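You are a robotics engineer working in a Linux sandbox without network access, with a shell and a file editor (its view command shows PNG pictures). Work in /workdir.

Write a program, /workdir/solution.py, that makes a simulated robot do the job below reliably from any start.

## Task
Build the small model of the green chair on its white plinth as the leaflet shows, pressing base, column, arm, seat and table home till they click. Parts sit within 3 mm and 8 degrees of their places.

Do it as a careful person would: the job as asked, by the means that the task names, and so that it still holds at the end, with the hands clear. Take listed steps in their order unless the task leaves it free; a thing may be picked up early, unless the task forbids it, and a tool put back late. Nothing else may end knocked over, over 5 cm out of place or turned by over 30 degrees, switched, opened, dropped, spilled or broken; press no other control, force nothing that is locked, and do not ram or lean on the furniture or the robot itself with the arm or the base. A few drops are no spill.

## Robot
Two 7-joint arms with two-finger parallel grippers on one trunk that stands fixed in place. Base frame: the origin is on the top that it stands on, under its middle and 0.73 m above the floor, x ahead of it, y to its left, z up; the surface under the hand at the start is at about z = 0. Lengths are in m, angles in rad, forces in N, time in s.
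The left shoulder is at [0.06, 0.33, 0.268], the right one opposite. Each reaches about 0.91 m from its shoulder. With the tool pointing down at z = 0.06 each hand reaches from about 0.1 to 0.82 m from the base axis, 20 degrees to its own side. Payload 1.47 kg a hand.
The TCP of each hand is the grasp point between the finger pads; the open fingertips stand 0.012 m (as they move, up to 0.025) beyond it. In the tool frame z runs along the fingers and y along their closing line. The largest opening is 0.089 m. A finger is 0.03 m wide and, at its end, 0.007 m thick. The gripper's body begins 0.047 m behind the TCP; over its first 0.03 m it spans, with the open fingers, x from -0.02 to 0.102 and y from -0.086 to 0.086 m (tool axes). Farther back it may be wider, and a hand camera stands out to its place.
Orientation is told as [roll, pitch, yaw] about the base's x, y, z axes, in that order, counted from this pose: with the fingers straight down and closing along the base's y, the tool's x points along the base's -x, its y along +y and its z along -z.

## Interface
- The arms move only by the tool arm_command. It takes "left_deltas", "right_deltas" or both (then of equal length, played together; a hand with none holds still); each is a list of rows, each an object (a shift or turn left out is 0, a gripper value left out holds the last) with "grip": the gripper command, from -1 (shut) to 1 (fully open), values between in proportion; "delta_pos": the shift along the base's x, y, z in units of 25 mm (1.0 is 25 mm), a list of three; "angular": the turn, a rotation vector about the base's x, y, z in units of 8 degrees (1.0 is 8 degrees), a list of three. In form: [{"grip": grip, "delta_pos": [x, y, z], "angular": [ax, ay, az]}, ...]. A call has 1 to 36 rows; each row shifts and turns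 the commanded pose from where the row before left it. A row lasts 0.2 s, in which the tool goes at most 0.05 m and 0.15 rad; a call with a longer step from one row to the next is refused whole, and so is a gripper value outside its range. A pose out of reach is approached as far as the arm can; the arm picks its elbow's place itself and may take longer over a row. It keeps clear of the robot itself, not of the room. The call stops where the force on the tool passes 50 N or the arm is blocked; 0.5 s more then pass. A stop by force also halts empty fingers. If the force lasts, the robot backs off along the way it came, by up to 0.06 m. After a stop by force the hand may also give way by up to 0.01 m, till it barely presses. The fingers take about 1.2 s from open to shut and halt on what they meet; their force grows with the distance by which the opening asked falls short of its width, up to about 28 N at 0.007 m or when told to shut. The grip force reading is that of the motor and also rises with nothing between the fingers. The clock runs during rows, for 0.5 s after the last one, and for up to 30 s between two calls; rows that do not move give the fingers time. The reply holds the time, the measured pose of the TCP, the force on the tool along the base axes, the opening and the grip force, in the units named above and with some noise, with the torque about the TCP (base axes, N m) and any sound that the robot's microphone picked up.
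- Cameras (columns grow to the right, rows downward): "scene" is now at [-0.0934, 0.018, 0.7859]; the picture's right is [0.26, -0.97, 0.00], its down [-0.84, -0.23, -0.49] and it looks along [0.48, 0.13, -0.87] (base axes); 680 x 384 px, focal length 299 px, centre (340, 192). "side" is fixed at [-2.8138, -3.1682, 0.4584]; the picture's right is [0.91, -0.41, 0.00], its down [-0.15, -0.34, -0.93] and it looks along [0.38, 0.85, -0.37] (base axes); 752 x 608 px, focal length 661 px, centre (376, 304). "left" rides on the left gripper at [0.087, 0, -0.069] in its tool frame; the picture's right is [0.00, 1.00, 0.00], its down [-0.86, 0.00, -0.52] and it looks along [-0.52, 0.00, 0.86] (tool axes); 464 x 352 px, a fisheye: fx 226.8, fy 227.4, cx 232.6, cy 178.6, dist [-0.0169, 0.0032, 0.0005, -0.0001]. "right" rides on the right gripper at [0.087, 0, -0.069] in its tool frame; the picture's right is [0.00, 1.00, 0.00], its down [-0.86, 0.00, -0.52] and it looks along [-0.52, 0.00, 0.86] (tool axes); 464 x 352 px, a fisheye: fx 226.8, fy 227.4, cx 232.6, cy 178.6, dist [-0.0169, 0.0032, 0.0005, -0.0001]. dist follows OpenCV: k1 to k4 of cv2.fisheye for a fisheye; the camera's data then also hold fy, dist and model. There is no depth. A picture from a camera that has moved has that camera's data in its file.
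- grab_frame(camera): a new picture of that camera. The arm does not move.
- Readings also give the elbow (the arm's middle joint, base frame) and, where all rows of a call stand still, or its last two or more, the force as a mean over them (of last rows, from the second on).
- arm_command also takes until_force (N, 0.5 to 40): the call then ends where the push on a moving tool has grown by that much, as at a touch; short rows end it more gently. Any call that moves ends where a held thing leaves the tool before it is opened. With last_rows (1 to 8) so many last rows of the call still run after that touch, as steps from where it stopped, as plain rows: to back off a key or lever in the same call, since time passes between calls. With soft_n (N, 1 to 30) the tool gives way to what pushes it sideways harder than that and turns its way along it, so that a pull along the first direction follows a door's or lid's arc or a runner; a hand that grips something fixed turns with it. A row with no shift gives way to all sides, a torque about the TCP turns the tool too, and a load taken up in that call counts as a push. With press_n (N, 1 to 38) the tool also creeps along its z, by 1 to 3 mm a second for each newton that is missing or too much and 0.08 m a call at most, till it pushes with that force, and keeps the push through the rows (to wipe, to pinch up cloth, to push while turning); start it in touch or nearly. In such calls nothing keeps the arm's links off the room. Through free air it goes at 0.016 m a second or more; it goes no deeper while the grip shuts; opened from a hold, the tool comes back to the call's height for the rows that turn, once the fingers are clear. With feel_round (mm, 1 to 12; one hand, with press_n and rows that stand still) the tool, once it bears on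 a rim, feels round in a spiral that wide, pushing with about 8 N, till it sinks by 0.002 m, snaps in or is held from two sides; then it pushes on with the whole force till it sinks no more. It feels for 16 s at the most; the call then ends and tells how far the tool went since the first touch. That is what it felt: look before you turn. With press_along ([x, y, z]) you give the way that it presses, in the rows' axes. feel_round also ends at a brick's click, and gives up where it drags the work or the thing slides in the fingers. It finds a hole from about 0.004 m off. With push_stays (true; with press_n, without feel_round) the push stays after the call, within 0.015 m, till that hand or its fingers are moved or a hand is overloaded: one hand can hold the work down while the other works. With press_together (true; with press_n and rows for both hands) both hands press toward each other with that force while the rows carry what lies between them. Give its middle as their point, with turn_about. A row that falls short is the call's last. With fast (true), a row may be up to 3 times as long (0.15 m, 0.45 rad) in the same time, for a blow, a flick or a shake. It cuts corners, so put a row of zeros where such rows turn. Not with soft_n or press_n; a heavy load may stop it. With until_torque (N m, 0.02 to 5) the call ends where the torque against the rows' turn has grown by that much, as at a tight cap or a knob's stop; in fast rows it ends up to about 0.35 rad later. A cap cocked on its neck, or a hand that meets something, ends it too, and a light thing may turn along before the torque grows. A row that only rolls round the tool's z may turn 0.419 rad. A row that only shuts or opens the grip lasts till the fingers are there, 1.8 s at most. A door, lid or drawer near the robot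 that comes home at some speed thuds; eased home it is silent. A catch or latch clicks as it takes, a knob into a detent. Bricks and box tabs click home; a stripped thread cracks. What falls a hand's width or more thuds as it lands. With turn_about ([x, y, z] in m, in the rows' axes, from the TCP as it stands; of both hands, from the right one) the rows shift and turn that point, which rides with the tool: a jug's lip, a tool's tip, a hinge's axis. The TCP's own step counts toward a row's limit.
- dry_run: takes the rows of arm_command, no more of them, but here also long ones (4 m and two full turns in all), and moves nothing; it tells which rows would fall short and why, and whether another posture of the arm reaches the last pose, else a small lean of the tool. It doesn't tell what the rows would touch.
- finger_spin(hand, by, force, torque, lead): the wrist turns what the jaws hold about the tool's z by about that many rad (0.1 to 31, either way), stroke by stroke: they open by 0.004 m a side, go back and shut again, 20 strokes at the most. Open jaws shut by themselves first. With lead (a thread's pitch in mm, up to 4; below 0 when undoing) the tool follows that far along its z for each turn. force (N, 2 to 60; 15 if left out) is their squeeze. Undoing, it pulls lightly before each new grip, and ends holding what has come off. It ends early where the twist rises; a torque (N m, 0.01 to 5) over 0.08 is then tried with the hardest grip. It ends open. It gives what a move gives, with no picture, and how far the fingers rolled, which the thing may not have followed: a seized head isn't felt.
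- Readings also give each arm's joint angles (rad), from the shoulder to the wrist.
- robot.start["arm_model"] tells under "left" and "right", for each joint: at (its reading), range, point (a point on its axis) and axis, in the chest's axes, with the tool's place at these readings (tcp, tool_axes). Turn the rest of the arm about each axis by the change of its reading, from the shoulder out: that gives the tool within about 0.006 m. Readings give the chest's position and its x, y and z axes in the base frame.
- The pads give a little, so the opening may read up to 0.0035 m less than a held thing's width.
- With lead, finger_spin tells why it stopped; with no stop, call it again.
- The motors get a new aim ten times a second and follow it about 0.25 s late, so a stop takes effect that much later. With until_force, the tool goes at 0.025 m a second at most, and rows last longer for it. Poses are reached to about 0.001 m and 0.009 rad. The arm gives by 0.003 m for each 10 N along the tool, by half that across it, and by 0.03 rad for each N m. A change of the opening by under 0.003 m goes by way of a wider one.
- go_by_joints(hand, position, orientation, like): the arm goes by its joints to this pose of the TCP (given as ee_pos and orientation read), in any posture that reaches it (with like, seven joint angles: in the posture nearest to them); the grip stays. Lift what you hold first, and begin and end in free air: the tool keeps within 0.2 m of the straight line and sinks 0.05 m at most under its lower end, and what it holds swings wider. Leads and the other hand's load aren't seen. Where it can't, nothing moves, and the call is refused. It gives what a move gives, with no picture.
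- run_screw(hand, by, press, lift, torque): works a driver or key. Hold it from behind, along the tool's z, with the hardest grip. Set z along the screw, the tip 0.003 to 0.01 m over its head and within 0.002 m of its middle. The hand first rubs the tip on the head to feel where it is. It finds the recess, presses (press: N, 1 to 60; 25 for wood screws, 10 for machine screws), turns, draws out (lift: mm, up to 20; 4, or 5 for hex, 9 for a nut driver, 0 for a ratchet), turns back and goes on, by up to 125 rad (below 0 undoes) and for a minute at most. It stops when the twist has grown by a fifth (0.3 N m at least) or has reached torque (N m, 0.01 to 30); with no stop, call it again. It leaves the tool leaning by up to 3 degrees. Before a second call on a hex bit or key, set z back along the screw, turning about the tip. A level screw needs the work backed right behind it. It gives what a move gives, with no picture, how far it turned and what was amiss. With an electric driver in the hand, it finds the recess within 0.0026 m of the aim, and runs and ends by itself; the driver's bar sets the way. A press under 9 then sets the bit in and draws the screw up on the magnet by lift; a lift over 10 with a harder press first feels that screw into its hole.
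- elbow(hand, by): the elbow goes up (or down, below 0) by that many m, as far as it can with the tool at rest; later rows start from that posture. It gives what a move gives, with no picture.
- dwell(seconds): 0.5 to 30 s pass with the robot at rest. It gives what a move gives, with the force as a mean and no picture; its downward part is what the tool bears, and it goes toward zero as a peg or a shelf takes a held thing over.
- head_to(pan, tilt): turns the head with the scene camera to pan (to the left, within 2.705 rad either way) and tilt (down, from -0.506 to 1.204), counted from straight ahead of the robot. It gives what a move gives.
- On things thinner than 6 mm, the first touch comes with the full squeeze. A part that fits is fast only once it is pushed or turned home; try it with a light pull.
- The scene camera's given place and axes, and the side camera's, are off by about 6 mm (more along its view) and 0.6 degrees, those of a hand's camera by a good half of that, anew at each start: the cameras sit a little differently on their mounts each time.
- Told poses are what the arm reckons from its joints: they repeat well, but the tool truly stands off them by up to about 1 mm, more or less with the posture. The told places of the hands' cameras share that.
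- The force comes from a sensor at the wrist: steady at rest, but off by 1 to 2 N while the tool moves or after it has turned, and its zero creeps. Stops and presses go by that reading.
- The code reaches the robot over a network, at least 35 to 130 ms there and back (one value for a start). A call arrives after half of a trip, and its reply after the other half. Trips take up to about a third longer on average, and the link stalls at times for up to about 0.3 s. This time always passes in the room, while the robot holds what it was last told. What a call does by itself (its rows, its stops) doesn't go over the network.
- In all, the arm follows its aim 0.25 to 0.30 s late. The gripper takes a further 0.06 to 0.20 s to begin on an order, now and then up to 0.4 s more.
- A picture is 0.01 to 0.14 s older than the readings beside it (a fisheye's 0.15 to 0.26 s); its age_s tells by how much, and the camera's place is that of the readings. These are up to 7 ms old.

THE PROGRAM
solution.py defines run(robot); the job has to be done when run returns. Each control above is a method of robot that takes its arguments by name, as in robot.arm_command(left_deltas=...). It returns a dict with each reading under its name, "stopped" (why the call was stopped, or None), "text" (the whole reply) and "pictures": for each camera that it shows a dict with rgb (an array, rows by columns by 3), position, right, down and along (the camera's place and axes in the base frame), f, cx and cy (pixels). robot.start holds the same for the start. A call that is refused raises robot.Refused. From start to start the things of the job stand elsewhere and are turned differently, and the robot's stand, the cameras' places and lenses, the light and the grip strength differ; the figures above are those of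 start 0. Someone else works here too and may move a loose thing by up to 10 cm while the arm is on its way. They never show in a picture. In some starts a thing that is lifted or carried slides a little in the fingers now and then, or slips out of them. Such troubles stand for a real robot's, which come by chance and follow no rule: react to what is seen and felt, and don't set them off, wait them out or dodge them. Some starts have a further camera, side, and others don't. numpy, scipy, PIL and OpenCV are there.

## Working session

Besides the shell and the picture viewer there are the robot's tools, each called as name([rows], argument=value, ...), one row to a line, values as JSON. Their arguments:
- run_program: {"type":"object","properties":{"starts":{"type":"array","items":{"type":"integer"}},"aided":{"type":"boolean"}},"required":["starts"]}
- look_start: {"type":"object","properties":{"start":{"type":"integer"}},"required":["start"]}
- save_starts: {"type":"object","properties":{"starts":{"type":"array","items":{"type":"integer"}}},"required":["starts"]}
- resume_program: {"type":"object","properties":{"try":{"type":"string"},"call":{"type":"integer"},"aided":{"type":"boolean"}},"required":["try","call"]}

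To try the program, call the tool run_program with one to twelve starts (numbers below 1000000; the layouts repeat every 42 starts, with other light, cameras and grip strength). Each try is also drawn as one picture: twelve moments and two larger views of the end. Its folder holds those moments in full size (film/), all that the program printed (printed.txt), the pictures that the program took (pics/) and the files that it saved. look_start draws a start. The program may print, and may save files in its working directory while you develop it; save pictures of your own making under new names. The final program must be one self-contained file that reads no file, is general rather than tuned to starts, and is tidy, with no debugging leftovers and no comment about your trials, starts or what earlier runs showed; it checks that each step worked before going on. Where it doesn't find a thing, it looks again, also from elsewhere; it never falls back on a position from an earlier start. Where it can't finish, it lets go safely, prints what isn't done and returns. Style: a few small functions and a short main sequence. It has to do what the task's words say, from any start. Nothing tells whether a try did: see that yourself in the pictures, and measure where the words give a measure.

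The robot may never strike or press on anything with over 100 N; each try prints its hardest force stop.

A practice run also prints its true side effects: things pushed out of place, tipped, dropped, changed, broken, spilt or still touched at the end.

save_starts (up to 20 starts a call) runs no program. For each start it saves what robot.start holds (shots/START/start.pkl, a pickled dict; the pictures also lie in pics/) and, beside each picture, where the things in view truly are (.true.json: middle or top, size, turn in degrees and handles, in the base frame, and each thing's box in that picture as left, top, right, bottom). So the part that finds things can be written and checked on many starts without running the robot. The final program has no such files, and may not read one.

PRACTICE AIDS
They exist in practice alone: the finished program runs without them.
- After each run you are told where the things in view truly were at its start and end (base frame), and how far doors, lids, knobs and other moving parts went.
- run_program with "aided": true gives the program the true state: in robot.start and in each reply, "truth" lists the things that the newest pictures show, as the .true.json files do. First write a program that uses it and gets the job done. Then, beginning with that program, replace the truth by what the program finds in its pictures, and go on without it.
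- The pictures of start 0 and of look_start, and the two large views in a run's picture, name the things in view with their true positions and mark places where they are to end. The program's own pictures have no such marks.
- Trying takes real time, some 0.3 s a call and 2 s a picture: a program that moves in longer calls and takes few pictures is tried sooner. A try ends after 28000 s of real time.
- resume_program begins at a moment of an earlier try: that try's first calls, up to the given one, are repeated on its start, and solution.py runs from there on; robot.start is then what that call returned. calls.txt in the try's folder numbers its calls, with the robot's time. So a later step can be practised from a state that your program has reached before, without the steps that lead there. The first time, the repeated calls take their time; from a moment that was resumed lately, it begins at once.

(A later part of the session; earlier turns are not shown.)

```bash
cd /workdir; cat src/a_geom.py src/b_shape.py src/c_view.py
```

```text
import functools
import itertools

import cv2
import numpy as np
from scipy import ndimage
from scipy.optimize import least_squares
from scipy.spatial import ConvexHull, cKDTree
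from scipy.spatial.transform import Rotation

MM = 1e-3
DEG = np.pi / 180
X, Y, Z = np.eye(3)
HANDS = ("left", "right")
OTHER = {"left": "right", "right": "left"}


class Failed(Exception):
    """A step did not work out."""


# ---------------------------------------------------------------- poses (4 x 4 matrices)

def shift(*xyz):
    pose = np.eye(4)
    pose[:3, 3] = np.ravel(xyz)
    return pose


def turn(vector):
    pose = np.eye(4)
    pose[:3, :3] = cv2.Rodrigues(np.asarray(vector, float))[0]
    return pose


def inv(pose):
    return np.linalg.inv(pose)


def apply(pose, points):
    return points @ np.swapaxes(pose[..., :3, :3], -1, -2) + pose[..., None, :3, 3]


def norm(vectors):
    return np.linalg.norm(vectors, axis=-1)


def unit(vectors):
    return vectors / (norm(vectors)[..., None] + 1e-12)


def dot(a, b):
    return (a * b).sum(-1)


def rotvec(pose):
    return Rotation.from_matrix(pose[..., :3, :3]).as_rotvec()


def tool_pose(place, along, closing):
    """Tool at a place, with its fingers along one direction and closing along another."""
    pose = shift(place)
    z = unit(np.asarray(along, float))
    y = unit(closing - z * dot(z, np.asarray(closing, float)))
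    pose[:3, :3] = np.column_stack([np.cross(y, z), y, z])
    return pose


def pointing_down(place, yaw, pitch=0.0):
    return shift(place) @ turn(Z * yaw) @ turn(Y * (np.pi + pitch))


# ---------------------------------------------------------------- shapes

def box(x, y, z):
    return np.array(list(itertools.product(x, y, z)), float)


def lathe(profile, at=(0, 0), sides=16):
    """Solid of revolution about a vertical axis, from (radius, height) pairs."""
    angles = np.arange(sides) * 2 * np.pi / sides
    return np.array([(at[0] + r * np.cos(a), at[1] + r * np.sin(a), z) for r, z in profile for a in angles])


def rod(start, end, radius):
    frame = tool_pose(start, np.subtract(end, start), np.array([0.3, 0.9, 0.1]))
    return apply(frame, lathe([(radius, 0), (radius, norm(np.subtract(end, start)))], sides=12))


def thinned(points, spacing):
    return points[np.unique(np.round(points / spacing).astype(np.int64) @ [1, 1 << 20, 1 << 40], True)[1]]


def surface_points(hull, spacing):
    points = []
    for corners in hull.points[hull.simplices]:
        n = int(np.ceil(norm(corners - np.roll(corners, 1, 0)).max() / spacing * 1.4))
        u, v = np.triu_indices(n + 1)
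        points.append(np.column_stack([u, v - u, n - v]) / n @ corners)
    return np.concatenate(points)


def edge_points(hull, spacing):
    """Rows of (point, edge direction, normal of one face, normal of the other face)."""
    rows = []
    for face, neighbours in enumerate(hull.neighbors):
        for other in neighbours[neighbours > face]:
            n1, n2 = hull.equations[[face, other], :3]
            a, b = hull.points[list(set(hull.simplices[face]) & set(hull.simplices[other]))]
            n = max(1, round(norm(b - a) / spacing)) if n1 @ n2 < 0.99999 else 0
            rows += [(a + (b - a) * (k + 0.5) / n, b - a, n1, n2) for k in range(n)]
    return np.array(rows)


class Shape:
    """A rigid body of convex pieces (corner lists in mm). `plain` pieces lack the body's colour."""

    def __init__(self, pieces, plain=(), spacing=2.5):
        self.hulls = [ConvexHull(np.asarray(piece) * MM) for piece in [*pieces, *plain]]
        self.coloured, self.spacing = len(pieces), spacing * MM
        self.corners = np.concatenate([hull.points for hull in self.hulls])
        self.middle = (self.corners.min(0) + self.corners.max(0)) / 2
        self.radius = norm(self.corners - self.middle).max()
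        planes = [np.unique(hull.equations.round(6), axis=0) for hull in self.hulls]
        self.planes, self.starts = np.concatenate(planes), np.cumsum([0] + [len(p) for p in planes[:-1]])

    def points(self):
        faces = [surface_points(hull, self.spacing) for hull in self.hulls]
        return thinned(np.concatenate([self.corners] + faces), self.spacing)

    def edges(self):
        return np.concatenate([edge_points(hull, self.spacing) for hull in self.hulls[:self.coloured]])

    def distance(self, points):
        """Lower bound of the distance of each point; negative inside."""
        heights = self.planes[:, :3] @ points.T + self.planes[:, 3:]
        return np.maximum.reduceat(heights, self.starts).min(0)

    def depth(self, eye, rays, pose=np.eye(4)):
        """Distance along each ray to its first hit; infinite for a miss."""
        eye, rays, depth = (eye - pose[:3, 3]) @ pose[:3, :3], rays @ pose[:3, :3], np.full(len(rays), np.inf)
        near = rays @ (self.middle - eye) > np.emath.sqrt(norm(self.middle - eye) ** 2 - self.radius ** 2).real
        near |= norm(self.middle - eye) < self.radius
        slope = (self.planes[:, :3] @ rays[near].T + 1e-12).astype(np.float32)
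        cross = -(self.planes[:, :3] @ eye + self.planes[:, 3]).astype(np.float32)[:, None] / slope
        enter = np.maximum.reduceat(np.where(slope < 0, cross, -np.inf), self.starts)
        leave = np.minimum.reduceat(np.where(slope > 0, cross, np.inf), self.starts)
        depth[near] = np.where((enter < leave) & (enter > 0), enter, np.inf).min(0)
        return depth

    def outline(self, eye, pixel):
        """Points of the outline seen from an eye, and the outward direction at each."""
        point, edge, n1, n2 = self.edges.transpose(1, 0, 2)
        rim = dot(point - eye, n1) * dot(point - eye, n2) < 0
        point, out = point[rim], unit(np.cross(edge[rim], point[rim] - eye))
        out *= np.sign(dot(out, (n1 + n2)[rim]))[:, None]
        for step in (0.4, 2.5):
            free = np.isinf(self.depth(eye, unit(point - eye) + out * pixel * step))
            point, out = point[free], out[free]
        return point, out


def fingertip(opening):
    """How far the fingertips stand beyond the TCP."""
    return np.interp(opening, [0, 0.03, 0.06, 0.089], [0.0245, 0.0245, 0.0205, 0.012])


@functools.cache
def gripper_shape(opening_mm):
    half, tip = opening_mm / 2, fingertip(opening_mm * MM) / MM
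    knuckle = np.interp(opening_mm, [0, 30, 89], [-36, -44, -62])
    finger = [box((-16, 16), (half, half + 7), (tip - 12, tip)),
              box((-16, 16), (half, half + 13), (tip - 42, tip - 11)),
              np.r_[box((-13, 13), (half, half + 13), (tip - 42, -60)),
                    box((-9, 9), [min(half + 50, 87)], (knuckle, knuckle - 15))]]
    body = [box((-33, 33), (-51, 51), (-110, -45)), lathe([(44, -160), (48, -100)], sides=8),
            box((-62, -30), (-20, 20), (-124, -78)),
            [(x, y, z) for x, z in [(71, -77), (88, -64), (101, -64), (112, -85), (92, -100), (35, -128), (35, -108)]
             for y in (-18, 18)]]
    return Shape(finger + [piece * [1, -1, 1] for piece in finger] + body, spacing=8)


def gripper(opening):
    return gripper_shape(round(opening / MM))


# ---------------------------------------------------------------- pictures

CAMERA = tool_pose((0.0866, 0, -0.069), (-0.5175, 0, 0.8557), (-0.8557, 0, -0.5175))
PIXEL = 1 / 227


def ramp(values, zero, one):
    return np.clip((values - zero) / (one - zero), 0, 1)


def tones(rgb):
    """How well colours (white balanced, the bench's brightness being 1) match each named tone."""
    light = np.log(rgb + 0.06)
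    red, blue, light = light[..., 0] - light[..., 1], light[..., 2] - light[..., 1], light[..., 1]
    warmth = red - blue
    match = {"green": ramp(-blue - 1.9 * np.maximum(red, -0.05), 0.15, 0.45),
             "red": ramp(red + 0.5 * blue, 0.15, 0.4), "blue": ramp(warmth, -0.08, -0.28)}
    rest = 1 - np.maximum.reduce(list(match.values()))
    match["dark"] = rest * ramp(light + 3 * np.maximum(warmth, 0.05), 0.75, -0.15)
    match["white"] = rest * ramp(warmth, 0.26, 0.12) * ramp(light, -0.3, 0.2)
    match["wood"] = (rest - match["dark"]) * ramp(warmth, 0.14, 0.28)
    match["oak"] = rest * ramp(warmth, 0.35, 0.75)
    return match


def sample(image, pixels):
    flat = np.resize(pixels.astype(np.float32), (pixels.size // 2000 + 1, 1000, 2))
    values = cv2.remap(image, flat, None, cv2.INTER_LINEAR).reshape((-1,) + image.shape[2:])
    return values[:pixels.size // 2].reshape(pixels.shape[:-1] + image.shape[2:])


class Camera:
    """What is learnt about a hand's camera: how it sits on its mount, and its colour cast."""

    def __init__(self):
        self.mount, self.whites = np.eye(4), []

    def balanced(self, rgb):
        """The gripper's white body, at the foot of every picture, gives the white balance."""
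        rgb = cv2.GaussianBlur(rgb.astype(np.float32), (0, 0), 0.6)
        white = np.median(rgb[-16:-2, 150:310], axis=(0, 1))
        self.whites.append(white / white[1])
        rgb /= 0.6 * white[1] * np.median(self.whites[:9], axis=0)
        wood = (abs(rgb[..., 0] / (rgb[..., 2] + 0.01) - 1.7) < 0.4) & (rgb[..., 1] > 0.2)
        return rgb / np.percentile(rgb[wood, 1], 60) if wood.mean() > 0.05 else rgb


class View:
    """A picture of a hand's fisheye camera. `clear` marks where the robot itself is not in the way."""

    def __init__(self, picture, camera):
        self.camera, self.told = camera, tool_pose(picture["position"], picture["along"], picture["down"])
        self.focal, self.centre = np.array([picture["f"], picture["fy"]]), np.array([picture["cx"], picture["cy"]])
        self.bend = [*picture["dist"][::-1], 1]
        self.grey, self.rgb = cv2.cvtColor(picture["rgb"], cv2.COLOR_RGB2GRAY), camera.balanced(picture["rgb"])
        self.clear = cv2.circle(np.zeros(self.grey.shape, np.float32), self.centre.astype(int), 226, 1, -1)

    @property
    def pose(self):
        return self.told @ self.camera.mount

    @property
    def eye(self):
        return self.pose[:3, 3]

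    def tones(self):
        return tones(self.rgb)

    def project(self, points):
        local = apply(inv(self.pose), points)
        radius = np.hypot(local[..., 0], local[..., 1]) + 1e-12
        angle = np.arctan2(radius, local[..., 2])
        scale = angle * np.polyval(self.bend, np.minimum(angle, 1.5) ** 2) / radius
        return local[..., :2] * scale[..., None] * self.focal + self.centre

    def rays(self, pixels):
        """Directions in the camera's own frame."""
        flat = (pixels - self.centre) / self.focal
        angle = norm(flat)
        for _ in range(4):
            angle = norm(flat) / np.polyval(self.bend, angle ** 2)
        return np.concatenate([unit(flat) * np.sin(angle)[..., None], np.cos(angle)[..., None]], -1)

    def mask_robot(self, grippers, spheres):
        pixels = np.mgrid[:self.grey.shape[1]:2, :self.grey.shape[0]:2].T + 0.5
        rays = self.rays(pixels).reshape(-1, 3) @ self.pose[:3, :3].T
        centres = spheres[:, :3] - self.eye
        hit = (rays @ centres.T > np.sqrt(np.maximum(dot(centres, centres) - spheres[:, 3] ** 2, 0))).any(1)
        for shape, pose in grippers:
            hit |= np.isfinite(shape.depth(self.eye, rays, pose))
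        hit = cv2.resize(hit.reshape(pixels.shape[:2]).astype(np.uint8), self.grey.shape[::-1])
        self.clear *= 1 - cv2.dilate(hit, np.ones((5, 5)), borderValue=1)


def seen_tones(views, points, names):
    """For each point, the mean match with the named tones over the views that show it."""
    total, weight = 0, 1e-3
    for view in views:
        layers = np.dstack([view.clear * view.tones[name] for name in names] + [view.clear])
        values = sample(layers, view.project(points)) / norm(points - view.eye)[..., None]
        total, weight = total + values[..., :-1], weight + values[..., -1:]
    return np.moveaxis(total / np.maximum(weight, 0.5 * len(views)), -1, 0)


def matched_corners(views):
    """Rows of (view, other view) and the two rays of each feature that is seen in both."""
    sift, found, pairs, rays = cv2.SIFT_create(contrastThreshold=0.015, enable_precise_upscale=True), [], [], []
    for view in views:
        keys, codes = sift.detectAndCompute(view.grey, cv2.erode(view.clear.astype(np.uint8), np.ones((9, 9))))
        found.append((view.rays(np.array([key.pt for key in keys])), np.sqrt(codes / codes.sum(1, keepdims=True))))
    for (i, (rays1, codes1)), (j, (rays2, codes2)) in itertools.combinations(enumerate(found), 2):
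        unlike = np.sqrt(np.maximum(1 - codes1 @ codes2.T, 0))
        best, (first, second) = unlike.argmin(1), np.sort(unlike)[:, :2].T
        sure = (first < 0.75 * second) & (unlike.argmin(0)[best] == np.arange(len(best)))
        if norm(views[i].eye - views[j].eye) > 0.02:
            pairs += [(i, j)] * sure.sum()
            rays += zip(rays1[sure], rays2[best[sure]])
    return np.array(pairs), np.array(rays)


def calibrate(camera, views):
    """Find how a camera sits on its mount: rays to one feature from two places have to meet."""
    views = [view for view in views if view.camera is camera]
    told, (pairs, rays) = np.array([view.told for view in views]), matched_corners(views)

    def misses(error):
        poses = (told @ shift(error[:3] * MM) @ turn(error[3:] * PIXEL))[pairs]
        a, b = (poses[..., :3, :3] @ rays[..., None])[..., 0].transpose(1, 0, 2)
        base = poses[:, 0, :3, 3] - poses[:, 1, :3, 3]
        miss = dot(np.cross(base, a), b) / np.hypot(norm(np.cross(base, a)), norm(np.cross(base, b)))
        return np.r_[miss / PIXEL, error * 0.03]

    error = np.zeros(6)
    for scale in (3, 1, 0.3):
        error = least_squares(misses, error, loss="cauchy", f_scale=scale).x
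    camera.mount = shift(error[:3] * MM) @ turn(error[3:] * PIXEL)


# ---------------------------------------------------------------- fitting outlines

def outline_errors(thing, pose, view, reach, others):
    """Points of a thing's outline, their outward directions, how far out the picture's edge lies, and how clearly."""
    points, out = thing.shape.outline(apply(inv(pose), view.eye[None])[0], PIXEL)
    points, out = apply(pose, points), out @ pose[:3, :3].T
    pixels, ranges = view.project(points), norm(points - view.eye)
    across = view.project(points + out * PIXEL * ranges[:, None]) - pixels
    shown = sample(view.clear, pixels[:, None] + across[:, None] * [[-1.5], [1.5]]).min(1, initial=1) > 0.99
    for other in others:
        shown &= other.shape.depth(view.eye, unit(points - view.eye), other.pose) > ranges - 0.004
    steps = np.arange(-reach - 2, reach + 2.1, 0.5)
    colours = sample(view.rgb, pixels[shown, None] + across[shown, None] * steps[:, None])
    tone, inner = tones(colours)[thing.tone], np.arange(3, len(steps) - 3)
    contrast = norm(colours[:, inner + 1] - colours[:, inner - 1])
    fall = np.maximum(tone[:, inner - 3] - tone[:, inner + 3], 0)
    strength = np.minimum(contrast / (norm(colours[:, inner]) + 0.3) * 8, 1.5) * (fall + 0.15 * tone[:, inner - 3])
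    before, peak, after = contrast[:, :-2], contrast[:, 1:-1], contrast[:, 2:]
    strength = strength[:, 1:-1] * (peak >= before) * (peak > after)
    offset = steps[4:-4] + 0.25 * (after - before) / np.maximum(2 * peak - before - after, 1e-6)
    best = np.arange(len(tone)), (strength / (1 + (steps[4:-4] / reach) ** 2)).argmax(1)
    return points[shown], out[shown], np.clip(offset[best], -reach, reach), ramp(strength[best], 0.03, 0.35)


def fit(thing, pose, views, others=(), reaches=(7, 5, 3, 2, 2), doubt=(0.02, 0.5)):
    """Move a pose till the outline lies on the edges in the pictures. `doubt` (m, rad) is how far it may be off."""
    moved = np.zeros(6)
    for reach in reaches:
        middle, stiffness = apply(pose, thing.shape.middle[None])[0], np.diag(np.repeat(doubt, 3) ** -2.0)
        pull = -stiffness @ moved
        for view in views:
            points, out, errors, clarity = outline_errors(thing, pose, view, reach, others)
            rates = np.c_[out, np.cross(points - middle, out)] / (PIXEL * norm(points - view.eye))[:, None]
            weights = clarity / (1 + (errors / (0.4 * reach)) ** 2)
            stiffness, pull = stiffness + rates.T * weights @ rates, pull + rates.T * weights @ errors
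        step = np.linalg.solve(stiffness, pull)
        pose, moved = shift(middle + step[:3]) @ turn(step[3:]) @ shift(-middle) @ pose, moved + step
    return pose


def agreement(thing, pose, views, others=()):
    """The share of the outline that lies on edges in the pictures."""
    found = [outline_errors(thing, pose, view, 2, others)[2:] for view in views]
    errors, clarity = np.concatenate(found, axis=1)
    return (clarity * ramp(abs(errors), 2, 0.7)).sum() / (len(errors) + 5)
```

```bash
cd /workdir; cat src/d_arm.py src/g_robot.py
```

```text
# ---------------------------------------------------------------- arm kinematics

# Spheres (x, y, z, radius in mm from the shoulder) round each link of the left arm at zero joint angles.
LINK_SPHERES = [
    [(0, 0, -280, 64), (0, 0, -210, 50), (0, 0, -160, 50), (0, 0, -110, 50), (0, 0, -55, 52), (0, 0, 0, 62)],
    [(0, -50, 0, 52), (0, -85, 0, 52), (0, -90, 55, 48), (0, -80, 110, 52), (0, -40, 115, 52), (0, 0, 125, 58),
     (0, 0, 175, 48)],
    [(0, 0, 220, 50), (20, 0, 260, 52), (52, 0, 293, 54), (52, 40, 293, 46)],
    [(52, 82, 293, 48), (15, 85, 335, 44), (-22, 80, 375, 48), (-25, 40, 380, 46), (-25, 0, 385, 52),
     (-25, 0, 440, 45)],
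    [(-25, 0, 490, 44), (-25, 0, 535, 44), (-25, 30, 585, 40), (-25, 42, 635, 44)],
    [(-25, -10, 635, 43), (-25, -50, 635, 45), (-65, -35, 635, 45), (-101, 0, 630, 52), (-101, 0, 680, 43),
     (-101, 0, 720, 43)]]
MAST = np.array([(-0.11, 0, z, 0.075) for z in np.arange(0, 0.85, 0.07)])
LEVERS = np.array([0.5, 0.5, 0.4, 0.5, 0.3, 0.3, 0.12])
ARM_GAP, TRAVEL_GAP = 0.018, 0.015
RANDOM = np.random.default_rng(0)


class Arm:
    """Kinematics of one 7-joint arm: spherical shoulder, offset elbow and offset wrist."""

    def __init__(self, model, chest):
        self.axes = unit(np.array(model["axis"]))
        self.points = np.array(model["point"]) + chest
        self.tool = shift(model["tcp"] + chest)
        self.tool[:3, :3] = np.array(model["tool_axes"]).T
        self.limits = np.array(model["range"])
        links = self.links(-np.array(model["at"]))
        self.points = np.array([apply(link, p[None])[0] for link, p in zip(links, self.points)])
        self.axes = np.round([link[:3, :3] @ axis for link, axis in zip(links, self.axes)])
        self.tool = links[6] @ self.tool
        self.tool[:3, :3] = np.round(self.tool[:3, :3])
        self.link = np.repeat(range(6), [len(spheres) for spheres in LINK_SPHERES])
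        self.body = np.concatenate(LINK_SPHERES) * MM * [1, np.sign(self.points[0, 1]), 1, 1]
        self.body[:, :3] += self.points[0]

    def links(self, joints):
        """Displacement of each link from the zero posture, shape (..., 7, 4, 4)."""
        joints = np.asarray(joints)
        links = np.zeros(joints.shape + (4, 4))
        turns = Rotation.from_rotvec((joints[..., None] * self.axes).reshape(-1, 3)).as_matrix()
        links[..., :3, :3] = turns.reshape(joints.shape + (3, 3))
        links[..., :3, 3] = self.points - (links[..., :3, :3] @ self.points[..., None])[..., 0]
        links[..., 3, 3] = 1
        for k in range(1, 7):
            links[..., k, :, :] = links[..., k - 1, :, :] @ links[..., k, :, :]
        return links

    def pose(self, joints):
        return self.links(joints)[..., 6, :, :] @ self.tool

    def spheres(self, joints):
        centres = apply(self.links(joints)[..., self.link, :, :], self.body[:, None, :3])[..., 0, :]
        return np.concatenate([centres, self.body[:, 3:] + 0 * centres[..., :1]], -1)

    def postures(self, pose, margin=0.12):
        """Elbow-up postures that reach a pose, one for each sampled angle of the last joint."""
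        shoulder, elbow, wrist, flange = self.points[[0, 3, 5, 6]]
        upper, lower = elbow - shoulder, wrist - elbow
        sign = self.axes.sum(1)
        q7 = np.linspace(*self.limits[6], 701)
        last = pose @ inv(self.tool)
        r6 = last[:3, :3] @ Rotation.from_rotvec(-q7[:, None] * self.axes[6]).as_matrix()
        reach = apply(last, flange[None]) + r6 @ (wrist - flange) - shoulder
        bend = (dot(reach, reach) - upper @ upper - lower @ lower) / (2 * norm(upper) * norm(lower))
        q4 = np.arccos(np.clip(bend, -1, 1)) + np.arctan2(upper[0], upper[2]) - np.arctan2(lower[0], lower[2])
        r4 = Rotation.from_rotvec(q4[:, None] * Y).as_matrix()
        line, aim = unit(upper + r4 @ lower), unit(reach)
        across, axis6 = np.cross(line, Y), r6[:, :, 1]
        side = axis6 - aim * dot(aim, axis6)[:, None]
        cos = -dot(r4[:, :, 2], line) * dot(aim, axis6) / (dot(r4[:, :, 2], across) * norm(side) + 1e-12)
        up = np.cross(aim, unit(side))
        swivel = cos[:, None] * unit(side) + (np.sqrt(np.clip(1 - cos ** 2, 0, 1)) * np.sign(up[:, 2]))[:, None] * up
        swivel = unit(swivel)
        r3 = np.stack([aim, np.cross(swivel, aim), swivel], 2) @ np.stack([line, 0 * line + Y, across], 1)
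        rest = np.swapaxes(r3 @ r4, 1, 2) @ r6
        q5, q6 = np.arctan2(-rest[:, 0, 1], rest[:, 1, 1]), np.arctan2(-rest[:, 2, 0], rest[:, 2, 2])
        found = []
        for s in (1, -1):
            q1, q3 = np.arctan2(s * r3[:, 1, 2], s * r3[:, 0, 2]), np.arctan2(s * r3[:, 2, 1], -s * r3[:, 2, 0])
            q2 = s * np.arccos(np.clip(r3[:, 2, 2], -1, 1))
            joints = np.column_stack([q1, q2, q3, q4, q5, q6, q7 * sign[6]]) * sign
            inside = ((joints > self.limits[:, 0] + margin) & (joints < self.limits[:, 1] - margin)).all(1)
            found.append(joints[inside & (abs(bend) < 1) & (abs(cos) < 1) & (abs(q3) < 1.9) & (joints[:, 5] > 0.15)])
        found = np.concatenate(found)
        return found[np.unique(np.cumsum(norm(np.diff(found, axis=0, prepend=0))) // 0.12, True)[1]]


# ---------------------------------------------------------------- keeping clear

class Surroundings:
    """What one arm has to keep clear of: walls (planes), things (points) and robot parts (spheres)."""

    def __init__(self, arm, walls, points, spheres):
        self.arm, self.walls, self.spheres = arm, walls, spheres
        self.tree = cKDTree(np.r_[points, [[0, 0, -9]]], balanced_tree=False)

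    def wall_gap(self, points):
        return (points @ self.walls[:, :3].T + self.walls[:, 3]).min(-1)

    def sphere_gap(self, points):
        return (norm(points[..., None, :] - self.spheres[:, :3]) - self.spheres[:, 3]).min(-1)

    def arm_gap(self, joints):
        """Least clearance of the moving links in each posture."""
        spheres = self.arm.spheres(joints)
        centres, radii = spheres[..., self.arm.link > 0, :3], spheres[..., self.arm.link > 0, 3]
        gap = np.minimum(self.wall_gap(centres), self.tree.query(centres, distance_upper_bound=0.1)[0])
        gap = (np.minimum(np.minimum(gap, centres[..., 2]), self.sphere_gap(centres) - 0.01) - radii).min(-1)
        wrist, base = spheres[..., self.arm.link > 4, None, :], spheres[..., None, self.arm.link < 2, :]
        own = norm(wrist[..., :3] - base[..., :3]) - wrist[..., 3] - base[..., 3]
        return np.minimum(gap, own.min((-1, -2)))

    def hand_gap(self, pose, opening, joints=None):
        """Least clearance of the gripper; walls and the robot itself count as nearer than they are."""
        shape, local = gripper(opening), inv(pose)
        corners = apply(pose, shape.corners)
        spheres = self.spheres
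        if joints is not None:
            spheres = np.r_[spheres, self.arm.spheres(joints)[self.arm.link < 5]]
        gap = min(self.wall_gap(corners).min() - 0.005, corners[:, 2].min(),
                  (shape.distance(apply(local, spheres[:, :3])) - spheres[:, 3]).min() - 0.015)
        near = self.tree.data[self.tree.data[:, 2] > corners[:, 2].min() - 0.03]
        near = near[((near > corners.min(0) - 0.03) & (near < corners.max(0) + 0.03)).all(1)]
        return min(gap, shape.distance(apply(local, near)).min()) if len(near) and gap > 0 else gap

    def load_gap(self, points):
        gap = np.minimum(self.tree.query(points, distance_upper_bound=0.04)[0], points[:, 2])
        return min(gap.min(), self.wall_gap(points).min(), self.sphere_gap(points).min())

    def postures(self, pose, opening, near):
        """Clear postures for a pose, the most comfortable first."""
        joints = self.arm.postures(pose)
        if len(joints):
            gap, links = self.arm_gap(joints), self.arm.links(joints)
            to_limit = np.minimum(joints - self.arm.limits[:, 0], self.arm.limits[:, 1] - joints)
            cost = (2 * links[:, 2, 2, 1] ** 2 + 0.1 * joints[:, 2] ** 2 + 0.1 * joints[:, 4] ** 2
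                    + 0.05 * norm(joints - near) ** 2 + 600 * np.maximum(0.06 - gap, 0) ** 2
                    + 3 * (np.maximum(0.4 - to_limit, 0) ** 2).sum(1))
            order = [k for k in np.argsort(cost) if gap[k] > ARM_GAP]
            yield from (joints[k] for k in order[:24:3] if self.hand_gap(pose, opening, joints[k]) > 0)

    def slack(self, joints, opening, load):
        """Clearances of arm, hand and load, each as a share of what travelling needs."""
        pose = self.arm.pose(joints)
        gaps = [self.arm_gap(joints) / ARM_GAP, self.hand_gap(pose, opening, joints) / TRAVEL_GAP,
                self.load_gap(apply(pose, load)) / TRAVEL_GAP if len(load) else 1]
        return np.minimum(gaps, 1)

    def routes(self, start, goal, opening, load):
        """Lists of postures that lead from start to goal through free air, the simplest first."""
        needed = {tuple(q): self.slack(q, opening, load) - 0.1 for q in (start, goal)}

        @functools.cache
        def free(a, b):
            need = np.minimum(needed.get(a, 0.9), needed.get(b, 0.9))
            steps = np.linspace(a, b, int(norm(np.subtract(a, b) * LEVERS) / 0.012) + 3)
            return ((self.arm_gap(steps) / ARM_GAP >= np.ravel(need)[0]).all() and
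                    all((self.slack(q, opening, load) >= need).all() for q in RANDOM.permutation(steps)))

        for attempt in range(120):
            route = [start] + self.detour(start, goal, opening, attempt) + [goal]
            if all(free(tuple(a), tuple(b)) for a, b in zip(route, route[1:])):
                yield route[1:]

    def detour(self, start, goal, opening, attempt):
        """Postures in between: none at first, then raised ends, then ever more varied ones."""
        if attempt == 0:
            return []
        if attempt > 8 and attempt % 2:
            return [np.clip(start + (goal - start) * RANDOM.uniform(0, 1, 7) + RANDOM.normal(0, 0.25, 7),
                            *(self.arm.limits + [0.15, -0.15]).T)]
        poses, vias = self.arm.pose(np.array([start, goal])), []
        top = poses[:, 2, 3].max() + (0.04 * (attempt - 1) if attempt < 6 else RANDOM.uniform(0, 0.2))
        for joints, pose in zip((start, goal), poses):
            step = Z * (top - pose[2, 3]) + (attempt >= 6) * RANDOM.normal(0, 0.05, 3) * (X + Y)
            if norm(step) > 0.01:
                vias += itertools.islice(self.postures(shift(step) @ pose, opening, joints), 1)
        return vias


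# ---------------------------------------------------------------- the robot

class Rig:
    """The robot, with its newest readings and with what it knows of the room."""

    def __init__(self, robot):
        self.robot, self.reading = robot, robot.start
        chest = np.array(robot.start["chest position"])
        self.arms = {hand: Arm(robot.start["arm_model"][hand], chest) for hand in HANDS}
        self.aim = {hand: self.pose(hand) for hand in HANDS}
        self.mounts = {hand: np.eye(4) for hand in HANDS}
        self.loads = {}
        self.things = []
        self.walls = np.array([[0.0, 0, 1, 0]])
        self.sounds = ""

    def call(self, control, **arguments):
        self.reading = getattr(self.robot, control)(**arguments)
        for hand, (thing, grasp) in self.loads.items():
            thing.pose = self.pose(hand) @ inv(grasp)
        return self.reading["stopped"]

    def pose(self, hand):
        pose = shift(self.reading[hand + "_ee_pos"])
        pose[:3, :3] = Rotation.from_euler("xyz", self.reading[hand + "_orientation"]).as_matrix() * [-1, 1, -1]
        return pose

    def joints(self, hand):
        return np.array(self.reading[hand + "_joint angles"])

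    def opening(self, hand):
        return self.reading[hand + "_grip_width"]

    def force(self, hand):
        return np.array(self.reading[hand + "_contact_force"])

    def surroundings(self, hand, without=(), other_joints=None):
        other = OTHER[hand]
        joints = self.joints(other) if other_joints is None else other_joints
        without = [*without, self.loads.get(hand, [None])[0]]
        points = [thing.points() for thing in self.things if thing not in without]
        points.append(apply(self.arms[other].pose(joints), gripper(self.opening(other)).points))
        base = self.arms[hand].body[self.arms[hand].link == 0]
        spheres = np.r_[MAST, self.arms[other].spheres(joints)]
        return Surroundings(self.arms[hand], self.walls, np.concatenate(points), spheres)

    def load_points(self, hand):
        if hand not in self.loads:
            return np.zeros((0, 3))
        thing, grasp = self.loads[hand]
        return apply(inv(grasp), thinned(thing.shape.points, 8 * MM))

    def travel(self, hand, pose):
        """Go to a pose through free air, by the joints."""
        room, opening = self.surroundings(hand), self.opening(hand)
        for goal in itertools.islice(room.postures(pose, opening, self.joints(hand)), 3):
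            for _ in range(3):
                route = next(room.routes(self.joints(hand), goal, opening, self.load_points(hand)), None)
                if route is None:
                    break
                if all(self.swing(hand, joints) for joints in route):
                    return
                room.spheres[:, 3] += 0.01
        raise Failed(f"the {hand} arm finds no free way")

    def swing(self, hand, goal):
        """One straight stretch in joint space, halved where the tool would bow out too far."""
        path = self.arms[hand].pose(np.linspace(self.joints(hand), goal, 9))
        places = path[:, :3, 3]
        bow = norm(places - np.linspace(places[0], places[-1], 9)).max()
        if bow > 0.12 or places[:, 2].min() < places[[0, -1], 2].min() - 0.03:
            return self.swing(hand, (self.joints(hand) + goal) / 2) and self.swing(hand, goal)
        orientation = Rotation.from_matrix(path[-1, :3, :3] * [-1, 1, -1]).as_euler("xyz")
        try:
            stopped = self.call("go_by_joints", hand=hand, position=places[-1].tolist(),
                                orientation=orientation.tolist(), like=goal.tolist())
        except self.robot.Refused as refusal:
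            log("refused", hand, refusal, self.joints(hand), goal)
            return False
        if stopped: log("SWING STOPPED", hand, stopped, self.joints(hand))
        self.aim[hand] = self.pose(hand) if stopped else path[-1]
        return not stopped

    def slide(self, hand, pose, step=0.015, **limits):
        """Go to a pose in a straight line; tells whether something stopped the hand."""
        way, swing = (pose - self.aim[hand])[:3, 3], rotvec(pose @ inv(self.aim[hand]))
        count = int(np.clip(np.ceil(max(norm(way) / step, norm(swing) / 0.1)), 1, 36))
        row = {"delta_pos": (way / count / 0.025).tolist(), "angular": (swing / count / (8 * DEG)).tolist()}
        stopped = self.call("arm_command", **{hand + "_deltas": [row] * count}, **limits)
        self.aim[hand] = self.pose(hand) if stopped else pose
        return stopped

    def nudge(self, hand, way, step=0.015, **limits):
        return self.slide(hand, shift(way) @ self.aim[hand], step, **limits)

    def grip(self, hand, opening):
        self.call("arm_command", **{hand + "_deltas": [{"grip": float(np.clip(opening / WIDE * 2 - 1, -1, 1))}]})
        return self.opening(hand)

    def picture(self, hand):
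        self.call("dwell", seconds=0.5)
        return self.view(hand, self.robot.grab_frame(camera=hand)["pictures"][hand])
```

```bash
cd /workdir; cat off.py; echo ------; cat fitparts.py; echo ------; cat lib2.py; echo ------; cat exp.py; echo ------; cat mkexp.sh; echo ------; cat fake.py; echo -----; cat truth.py; cat tools_sheet.py
```

```text
import pickle, numpy as np, cv2, sys, time, types
from PIL import Image
from tools_sheet import sheet
for f in ('a_geom','b_shape','c_view','d_arm'): exec(open(f'/workdir/src/{f}.py').read())
np.set_printoptions(precision=2,suppress=True,linewidth=200)
M0={h:shift(m[:3])@turn(m[3:6]) for h,m in pickle.load(open('/workdir/tmp/006_start0_mount.pkl','rb')).items()}
ST=pickle.load(open('/workdir/shots/0/start.pkl','rb'))
CAMS={h:Camera() for h in HANDS}
for h in HANDS:
    CAMS[h].mount=M0[h]
    for k in range(9): CAMS[h].balanced(ST['pictures'][h]['rgb'])
def rpose(r,h):
    T=shift(r[h+'_ee_pos']); T[:3,:3]=Rotation.from_euler('xyz',r[h+'_orientation']).as_matrix()*[-1,1,-1]; return T
def load(run,idx=None):
    V=[]
    for i,s in enumerate(pickle.load(open(f'/workdir/runs/{run}_start0/shots.pkl','rb'))):
        if idx is not None and i not in idx: continue
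        v=View(s['pic'],CAMS[s['hand']]); v.s=s; v.raw=s['pic']['rgb']; V.append(v); r=s.get('read',{})
        g=[(gripper(r[h+'_grip_width']),rpose(r,h)) for h in HANDS] if 'left_ee_pos' in r else [(gripper(.089),v.told@inv(CAMERA))]
        v.mask_robot(g,MAST)
    return V
def rect(v,T,o,ex,ey,nx,ny,res):
    a,b=np.meshgrid((np.arange(nx)-(nx-1)/2)*res,(np.arange(ny)-(ny-1)/2)*res)
    return sample(v.raw,v.project(apply(T,np.array(o)+a[...,None]*ex+b[...,None]*ey)))
from vis0 import grid
def overlay(v,thing,pose,size=300,others=(),zoom=1.15):
    p,o,e,c=outline_errors(thing,pose,v,2,others); uv=v.project(apply(pose,thing.shape.corners))
    m=(uv.min(0)+uv.max(0))/2; k=size/(np.ptp(uv,axis=0).max()*zoom+8)
    im=cv2.warpAffine(v.raw,np.array([[k,0,size/2-k*m[0]],[0,k,size/2-k*m[1]]]),(size,size),flags=cv2.INTER_CUBIC)
    im=(255*(im/max(np.percentile(im,99),1)).clip(0,1)**.75).astype(np.uint8)
    for q,ee,cc in zip((v.project(p)-m)*k+size/2,e,c): cv2.circle(im,q.round().astype(int),1,(0,255,0) if abs(ee)<1 and cc>.4 else (255,0,0),-1)
    return Image.fromarray(im)
------
from off import *
NS=types.SimpleNamespace
def star(hub,htop,zi0,zi1,wi,zo0,zo1,wo,R,fr,f0,f1):
    leg=np.r_[box([9],(-wi,wi),(zi0,zi1)),box([R],(-wo,wo),(zo0,zo1))]; foot=lathe([(fr,f0),(fr,f1)],(R,0))
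    return Shape([lathe([(hub,13),(hub,htop)]),lathe([(7,0),(7,13)])]+[apply(turn(Z*k*72*DEG),p) for k in range(5) for p in (leg,foot)])
def arm(ring,rh,r,z,L,bend,cr,c0,c1):
    u=np.array([-.8,.6,0]); path=[u*8+Z*z,u*(L-bend)+Z*z,u*(L-.29*bend)+Z*(z+.29*bend),u*L+Z*(z+bend),u*L+Z*c0]
    return Shape([box((-ring,ring),(-ring,ring),(0,rh)),lathe([(cr,c0),(cr,c1)],u*L)]+[rod(a,b,r) for a,b in zip(path,path[1:])],[box((-2.5,2.5),(-2.5,2.5),(c1,89))+u*L])
def table(x0,y0,z0,rc,cx,cy,cr,c0,c1,sx,sy,s0):
    plate=np.concatenate([lathe([(rc,z0),(rc,8)],(x,y)) for x in (x0+rc,63.5-rc) for y in (y0+rc,68.5-rc)])
    return Shape([plate,lathe([(cr,c0),(cr,c1)],(cx,cy),24),box((sx-6.5,sx+6.5),(sy-6.5,sy+6.5),(s0,3))])
def bottle(r,zs,rn,zn): return Shape([lathe([(r-1,0),(r,1.5),(r,zs),(rn,zn)])],[lathe([(3.8,zn),(3.8,45)])])
def castor(r0,r1,r2,r3,r4,h): return Shape([lathe([(r0,0),(r1,3),(r2,7),(r3,12),(r4,h)])],[lathe([(2.2,h),(2.2,21.7)])],1.5)
def slab(x,y,z): return Shape([box((-x,x),(-y,y),(0,z))])
def plinth(x0,x1,y,z0,z1): return Shape([box((x0,x1),(-y,y),(z0,z1))],spacing=4)
def refine(make,p,tone,groups,sd=1.):
    p=np.array(p,float); p0=p.copy(); poses=[g[0] for g in groups]
    for it in range(5):
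        th=NS(shape=make(*p),tone=tone)
        poses=[fit(th,T,g[1],reaches=(7,5,3,2,2) if it==0 else (2,2),doubt=g[2]) for T,g in zip(poses,groups)]
        n=len(p)+6*len(groups); A=np.diag(np.r_[np.full(len(p),sd**-2.)*4,np.concatenate([np.repeat(g[2],3)**-2. for g in groups])]); b=np.r_[(p0-p)*4/sd**2,np.zeros(n-len(p))]
        alts=[make(*(p+.2*e)) for e in np.eye(len(p))]
        for gi,(T,g) in enumerate(zip(poses,groups)):
            mid=apply(T,th.shape.middle[None])[0]
            for v in g[1]:
                P,o,e,c=outline_errors(th,T,v,2.5,()); L=apply(inv(T),P); J=np.zeros((len(P),n))
                J[:,:len(p)]=np.array([(th.shape.distance(L)-a.distance(L))/.2 for a in alts]).T
                alt2=[make(*(p-.2*e_)) for e_ in np.eye(len(p))] if v is groups[0][1][0] else alt2
                J[:,:len(p)]=(J[:,:len(p)]+np.array([(a.distance(L+(o@T[:3,:3])*.0005)-th.shape.distance(L+(o@T[:3,:3])*.0005))/.2 for a in alt2]).T)/2*1.3
                J[:,len(p)+6*gi:len(p)+6*gi+6]=np.c_[o,np.cross(P-mid,o)]; J/=(PIXEL*norm(P-v.eye))[:,None]
                w=c/(1+(e/.8)**2); A+=J.T*w@J; b+=J.T*w@e
        p+=np.linalg.solve(A,b)[:len(p)]
    th=NS(shape=make(*p),tone=tone); poses=[fit(th,T,g[1],reaches=(2,2),doubt=g[2]) for T,g in zip(poses,groups)]
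    print(make.__name__,dict(zip(make.__code__.co_varnames,p.round(1).tolist())))
    for T,g in zip(poses,groups): print('   ',T[:3,3]*1e3,rotvec(T)/DEG,round(agreement(th,T,g[1]),2))
    return [overlay(v,th,T) for T,g in zip(poses,groups) for v in g[1][:g[3] if len(g)>3 else 2]]
def inhand(V,h):
    for v in V: v.told=inv(rpose(v.s['read'],h))@v.told
    return V
if __name__=='__main__':
    V=load('006'); ims=[]; F=(.02,.5); U=(.02,.002)
    ims+=refine(star,(11.2,44,18,34,3.5,1,9,3.5,80,5.2,0,10.5),'dark',[(shift(.4317,-.1636,0)@turn(-3*DEG*Z),V[16:21],U),(shift(.41,.104,.032),load('016',[6])+load('018',[0]),U,1)])
    u=np.array([np.cos(116*DEG),np.sin(116*DEG),0]); ring=np.array([.1515,.0602,0]); P=shift(ring)@turn(-27*DEG*Z); G=tool_pose(ring+u*.030+Z*.0250,-Z,np.cross(Z,u))
    ims+=refine(arm,(8,7.5,3.2,4,100,10,6,67,81),'dark',[(P,V[32:36],F),(inv(G)@P,inhand(load('016',[2,3,4,5,6]),'right'),F,1)])
    rel=tool_pose([-.0505-.005,.0485,-.004+.0245+.0008],-Z,Y)
    ims+=refine(table,(-36.5,-68.5,2,5,-50.5,48.5,13,-8,8,53.5,53.5,-6.5),'dark',[(shift(.272,-.2155,.027),V[21:27],F,3),(inv(rel),inhand(load('020'),'right'),F,1)])
    ims+=refine(bottle,(9,27,4.5,37),'blue',[(shift(.224,.179,.0122),V[36:40],U)])
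    ims+=refine(castor,(7,8.1,8.4,7.7,6,15.2),'dark',[(shift(.163,-.056,0),V[27:36],U),(shift(.157,.253,0),V[36:40],U,1)])
    ims+=refine(slab,(2,30,30),'red',[(shift(.228,-.086,.012),V[27:32],U)])
    ims+=refine(slab,(2,26.5,35),'white',[(shift(.276,-.086,.012),V[27:32],U)])
    ims+=refine(plinth,(-112,100,109,0,16),'white',[(shift(.41,.104,0),V[:12],(.02,.002),1),(shift(.41,.104,0),V[46:],U,0)])
    sheet(ims,'tmp/s.png',5)
------
import pickle, time
WIDE=.089
def log(*a): print(*[np.round(x,3).tolist() if isinstance(x,np.ndarray) else x for x in a])
class Thing:
    def __init__(s,shape,pose): s.shape=shape; s.pose=pose
    def points(s): return apply(s.pose,s.shape.points)
CAM=shift(0.0866,0,-0.069); CAM[:3,:3]=np.array([[0,1,0],[-0.8557,0,-0.5175],[-0.5175,0,0.8557]]).T
def look_pose(c,d,dist,up=-Z):
    d=unit(np.array(d,float)); right=unit(np.cross(d,up)); T=shift(np.array(c)-d*dist); T[:3,:3]=np.column_stack([right,np.cross(d,right),d])
    return T@inv(CAM)
PIN=np.array([.410,.104,0])
class Bot(Rig):
    def __init__(s,robot):
        if 'arm_model' not in robot.start: robot.start['arm_model']=pickle.load(open('/workdir/shots/0/start.pkl','rb'))['arm_model']
        Rig.__init__(s,robot); s.shots=[]
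        s.walls=np.array([[0,-1,0,.485],[-1,0,0,.75]])
        s.things=[Thing(Shape([[(x,y,z) for x,z in((535,0),(670,266),(735,0)) for y in(-106,314)]],spacing=10),np.eye(4))]
    def add(s,x,y,z): t=Thing(Shape([box(x,y,z)],spacing=6),np.eye(4)); s.things.append(t); return t
    def go(s,h,T):
        try: s.travel(h,T); return True
        except Failed as e: print(e); return False
    def show(s,h,tag=''):
        L=s.reading; extra={k:v for k,v in L.items() if not k.startswith(('hardest','stops','stopped','left','right','chest','head')) and k not in('pictures','truth','text','stopped','clock','arm_model')}
        print(tag,np.round(np.array(L[h+'_ee_pos'])*1e3,1),'F',L[h+'_contact_force'],'T',L[h+'_torque'],'w',L[h+'_grip_width'],extra or '',(L['stopped'] or '')[:60])
    def truth(s,*names,h='scene'):
        r=s.robot.grab_frame(camera=h)
        print([(t['name'][6:],t['centre'],t['yaw'],t['tilt'],t['foot_top_z']) for t in r['truth'] if t['name'][6:] in names])
    def pic(s,h,tag=''):
        s.call('dwell',seconds=.5); r=s.robot.grab_frame(camera=h)
        s.shots.append(dict(hand=h,tag=tag,pic=r['pictures'][h],truth=r.get('truth'),read={k:v for k,v in s.reading.items() if k not in('pictures','truth')}))
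        pickle.dump(s.shots,open('shots.pkl','wb'))
    def park(s,h): s.go(h,pointing_down([.35,.30,.55],-180*DEG) if h=='left' else pointing_down([.4,-.35,.4],-180*DEG))
    def exhibit(s,h,tag,poses,c,dist=.14,els=(15,)):
        o=OTHER[h]; sg=-1 if o=='left' else 1
        s.go(h,poses[0]); s.grip(o,WIDE)
        for el in els:
            if not s.go(o,look_pose(c,[0,sg*np.cos(el*DEG),np.sin(el*DEG)],dist)): continue
            for k,T in enumerate(poses):
                if k==0 or s.go(h,T): s.pic(o,f'{tag} {el}')
            poses=poses[::-1]
        s.pic(h,tag+' own'); s.park(o)
    def steps(s,h,n,d=.0015,fmax=25):
        f0=s.force(h)
        for k in range(n):
            st=s.nudge(h,[0,0,-d]); s.show(h)
            if st or norm(s.force(h)-f0)>fmax: break
    def call(s,control,**k):
        if control=='go_by_joints': q0=s.joints(k['hand']); t0=s.reading['clock']
        r=Rig.call(s,control,**k)
        if control=='go_by_joints':
            q=s.joints(k['hand']); open('swings.txt','a').write(repr((k['hand'],q0.tolist(),np.round(k['like'],3).tolist(),q.tolist(),round(s.reading['clock']-t0,2),r,s.reading['text'][:300] if abs(q-k['like']).max()>.03 else ''))+'\n')
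        return r
------
def run(robot):
    b=Bot(robot); h='right'
    b.add((330,500),(20,190),(0,76)); b.add((320,340),(154,174),(0,205)); b.add((340,480),(45,165),(0,145)); b.add((460,495),(45,165),(0,240))
    be=45*DEG; z=-np.array([np.sin(be),0,np.cos(be)]); x=np.cross(Y,z)
    P=shift(.272,-.2155,.027); rel=tool_pose(np.array([-.0365,.0485,.008])+x*.0165+z*(.022-.0245),z,Y); G=P@rel
    b.grip(h,.034); b.go(h,shift(0,0,.06)@G); b.slide(h,shift(0,0,.004)@G,until_force=4); b.nudge(h,[0,0,-.009],.001,until_force=1.5); b.show(h); print(G[:3,3]); b.pic(h,'table pre')
    b.grip(h,0); b.show(h); rel=inv(P)@b.pose(h); b.nudge(h,[0,0,.15]); b.truth('table'); b.pic(h,'table own')
    rel=shift(-.0543,-.0547,.0065)@rel
    t=Thing(Shape([box((-118,10),(-124,15),(-2,15))],spacing=8),P); b.things.append(t); b.loads[h]=(t,rel)
    b.go(h,shift(.3295,.168,.25)@rel); b.slide(h,shift(.3295,.168,.205)@rel); b.truth('table'); b.pic(h,'table over')
    b.steps(h,12,.0015,8); b.truth('table'); b.nudge(h,[0,0,.02]); b.truth('table')
------
cat src/a_geom.py src/b_shape.py src/d_arm.py src/g_robot.py lib2.py exp.py > solution.py
------
import pickle, numpy as np, importlib, sys
from scipy.spatial.transform import Rotation
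class Fake:
    class Refused(Exception): pass
    def __init__(s,S,start=0,joints=None):
        s.S=S; s.start=pickle.load(open(f'/workdir/shots/{start}/start.pkl','rb'))
        ch=np.array(s.start['chest position'])
        s.arms={h:S.Arm(s.start['arm_model'][h],ch) for h in S.HANDS}
        s.q={h:np.array(s.start[h+'_joint angles']) for h in S.HANDS}; s.w={h:.0889 for h in S.HANDS}
        if joints: s.q.update({h:np.array(q) for h,q in joints.items()}); s.start.update(s.read())
    def read(s):
        r={'stopped':None,'text':'','truth':[],'clock':0}
        for h in s.q:
            T=s.arms[h].pose(s.q[h]); r[h+'_ee_pos']=T[:3,3].tolist(); r[h+'_orientation']=Rotation.from_matrix(T[:3,:3]*[-1,1,-1]).as_euler('xyz').tolist()
            r[h+'_joint angles']=s.q[h].tolist(); r[h+'_grip_width']=s.w[h]; r[h+'_contact_force']=[0,0,0]; r[h+'_torque']=[0,0,0]; r[h+'_grasp_force']=0
        return r
    def go_by_joints(s,hand,position,orientation,like): s.q[hand]=np.array(like); return s.read()
    def dwell(s,seconds): return s.read()
    def grab_frame(s,camera): return {'pictures':{camera:s.start['pictures'].get(camera)},'truth':[]}
    def arm_command(s,**k):
        S=s.S
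        for h in s.q:
            for row in k.get(h+'_deltas',[]):
                if 'grip' in row: s.w[h]=max((row['grip']+1)/2*.089,.008)
                if 'delta_pos' in row:
                    T=s.arms[h].pose(s.q[h]); p=T[:3,3]+np.array(row['delta_pos'])*.025; T=S.turn(np.array(row.get('angular',[0,0,0]))*8*S.DEG)@T; T[:3,3]=p
                    Q=s.arms[h].postures(T,0.0)
                    if not len(Q): print('FAKE unreachable'); continue
                    s.q[h]=Q[np.argmin(S.norm(Q-s.q[h]))]
        return s.read()
if __name__=='__main__':
    import solution as S, os
    os.chdir('tmp'); J=eval(sys.argv[1]) if len(sys.argv)>1 else None
    S.run(Fake(S,0,J))
-----
import json,glob
def things(i):
    out={}
    for f in glob.glob(f'shots/{i}/pics/000_*.true.json'):
        for t in json.load(open(f))['things']:
            out[(t['name'],tuple(t['centre']) if 'centre' in t else None)]=t
    return list(out.values())
import sys
from PIL import Image, ImageDraw
def sheet(files, out, cols, w=None, labels=None):
    ims=[Image.open(f).convert('RGB') if isinstance(f,str) else f for f in files]
    if w: ims=[i.resize((w,int(i.height*w/i.width)),Image.LANCZOS) for i in ims]
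    W=max(i.width for i in ims);H=max(i.height for i in ims)
    rows=(len(ims)+cols-1)//cols
    S=Image.new('RGB',(W*cols,H*rows))
    d=ImageDraw.Draw(S)
    for k,i in enumerate(ims):
        S.paste(i,((k%cols)*W,(k//cols)*H))
        d.text(((k%cols)*W+3,(k//cols)*H+3),str(labels[k]) if labels else str(k),fill=(255,255,0))
    S.save(out)
```

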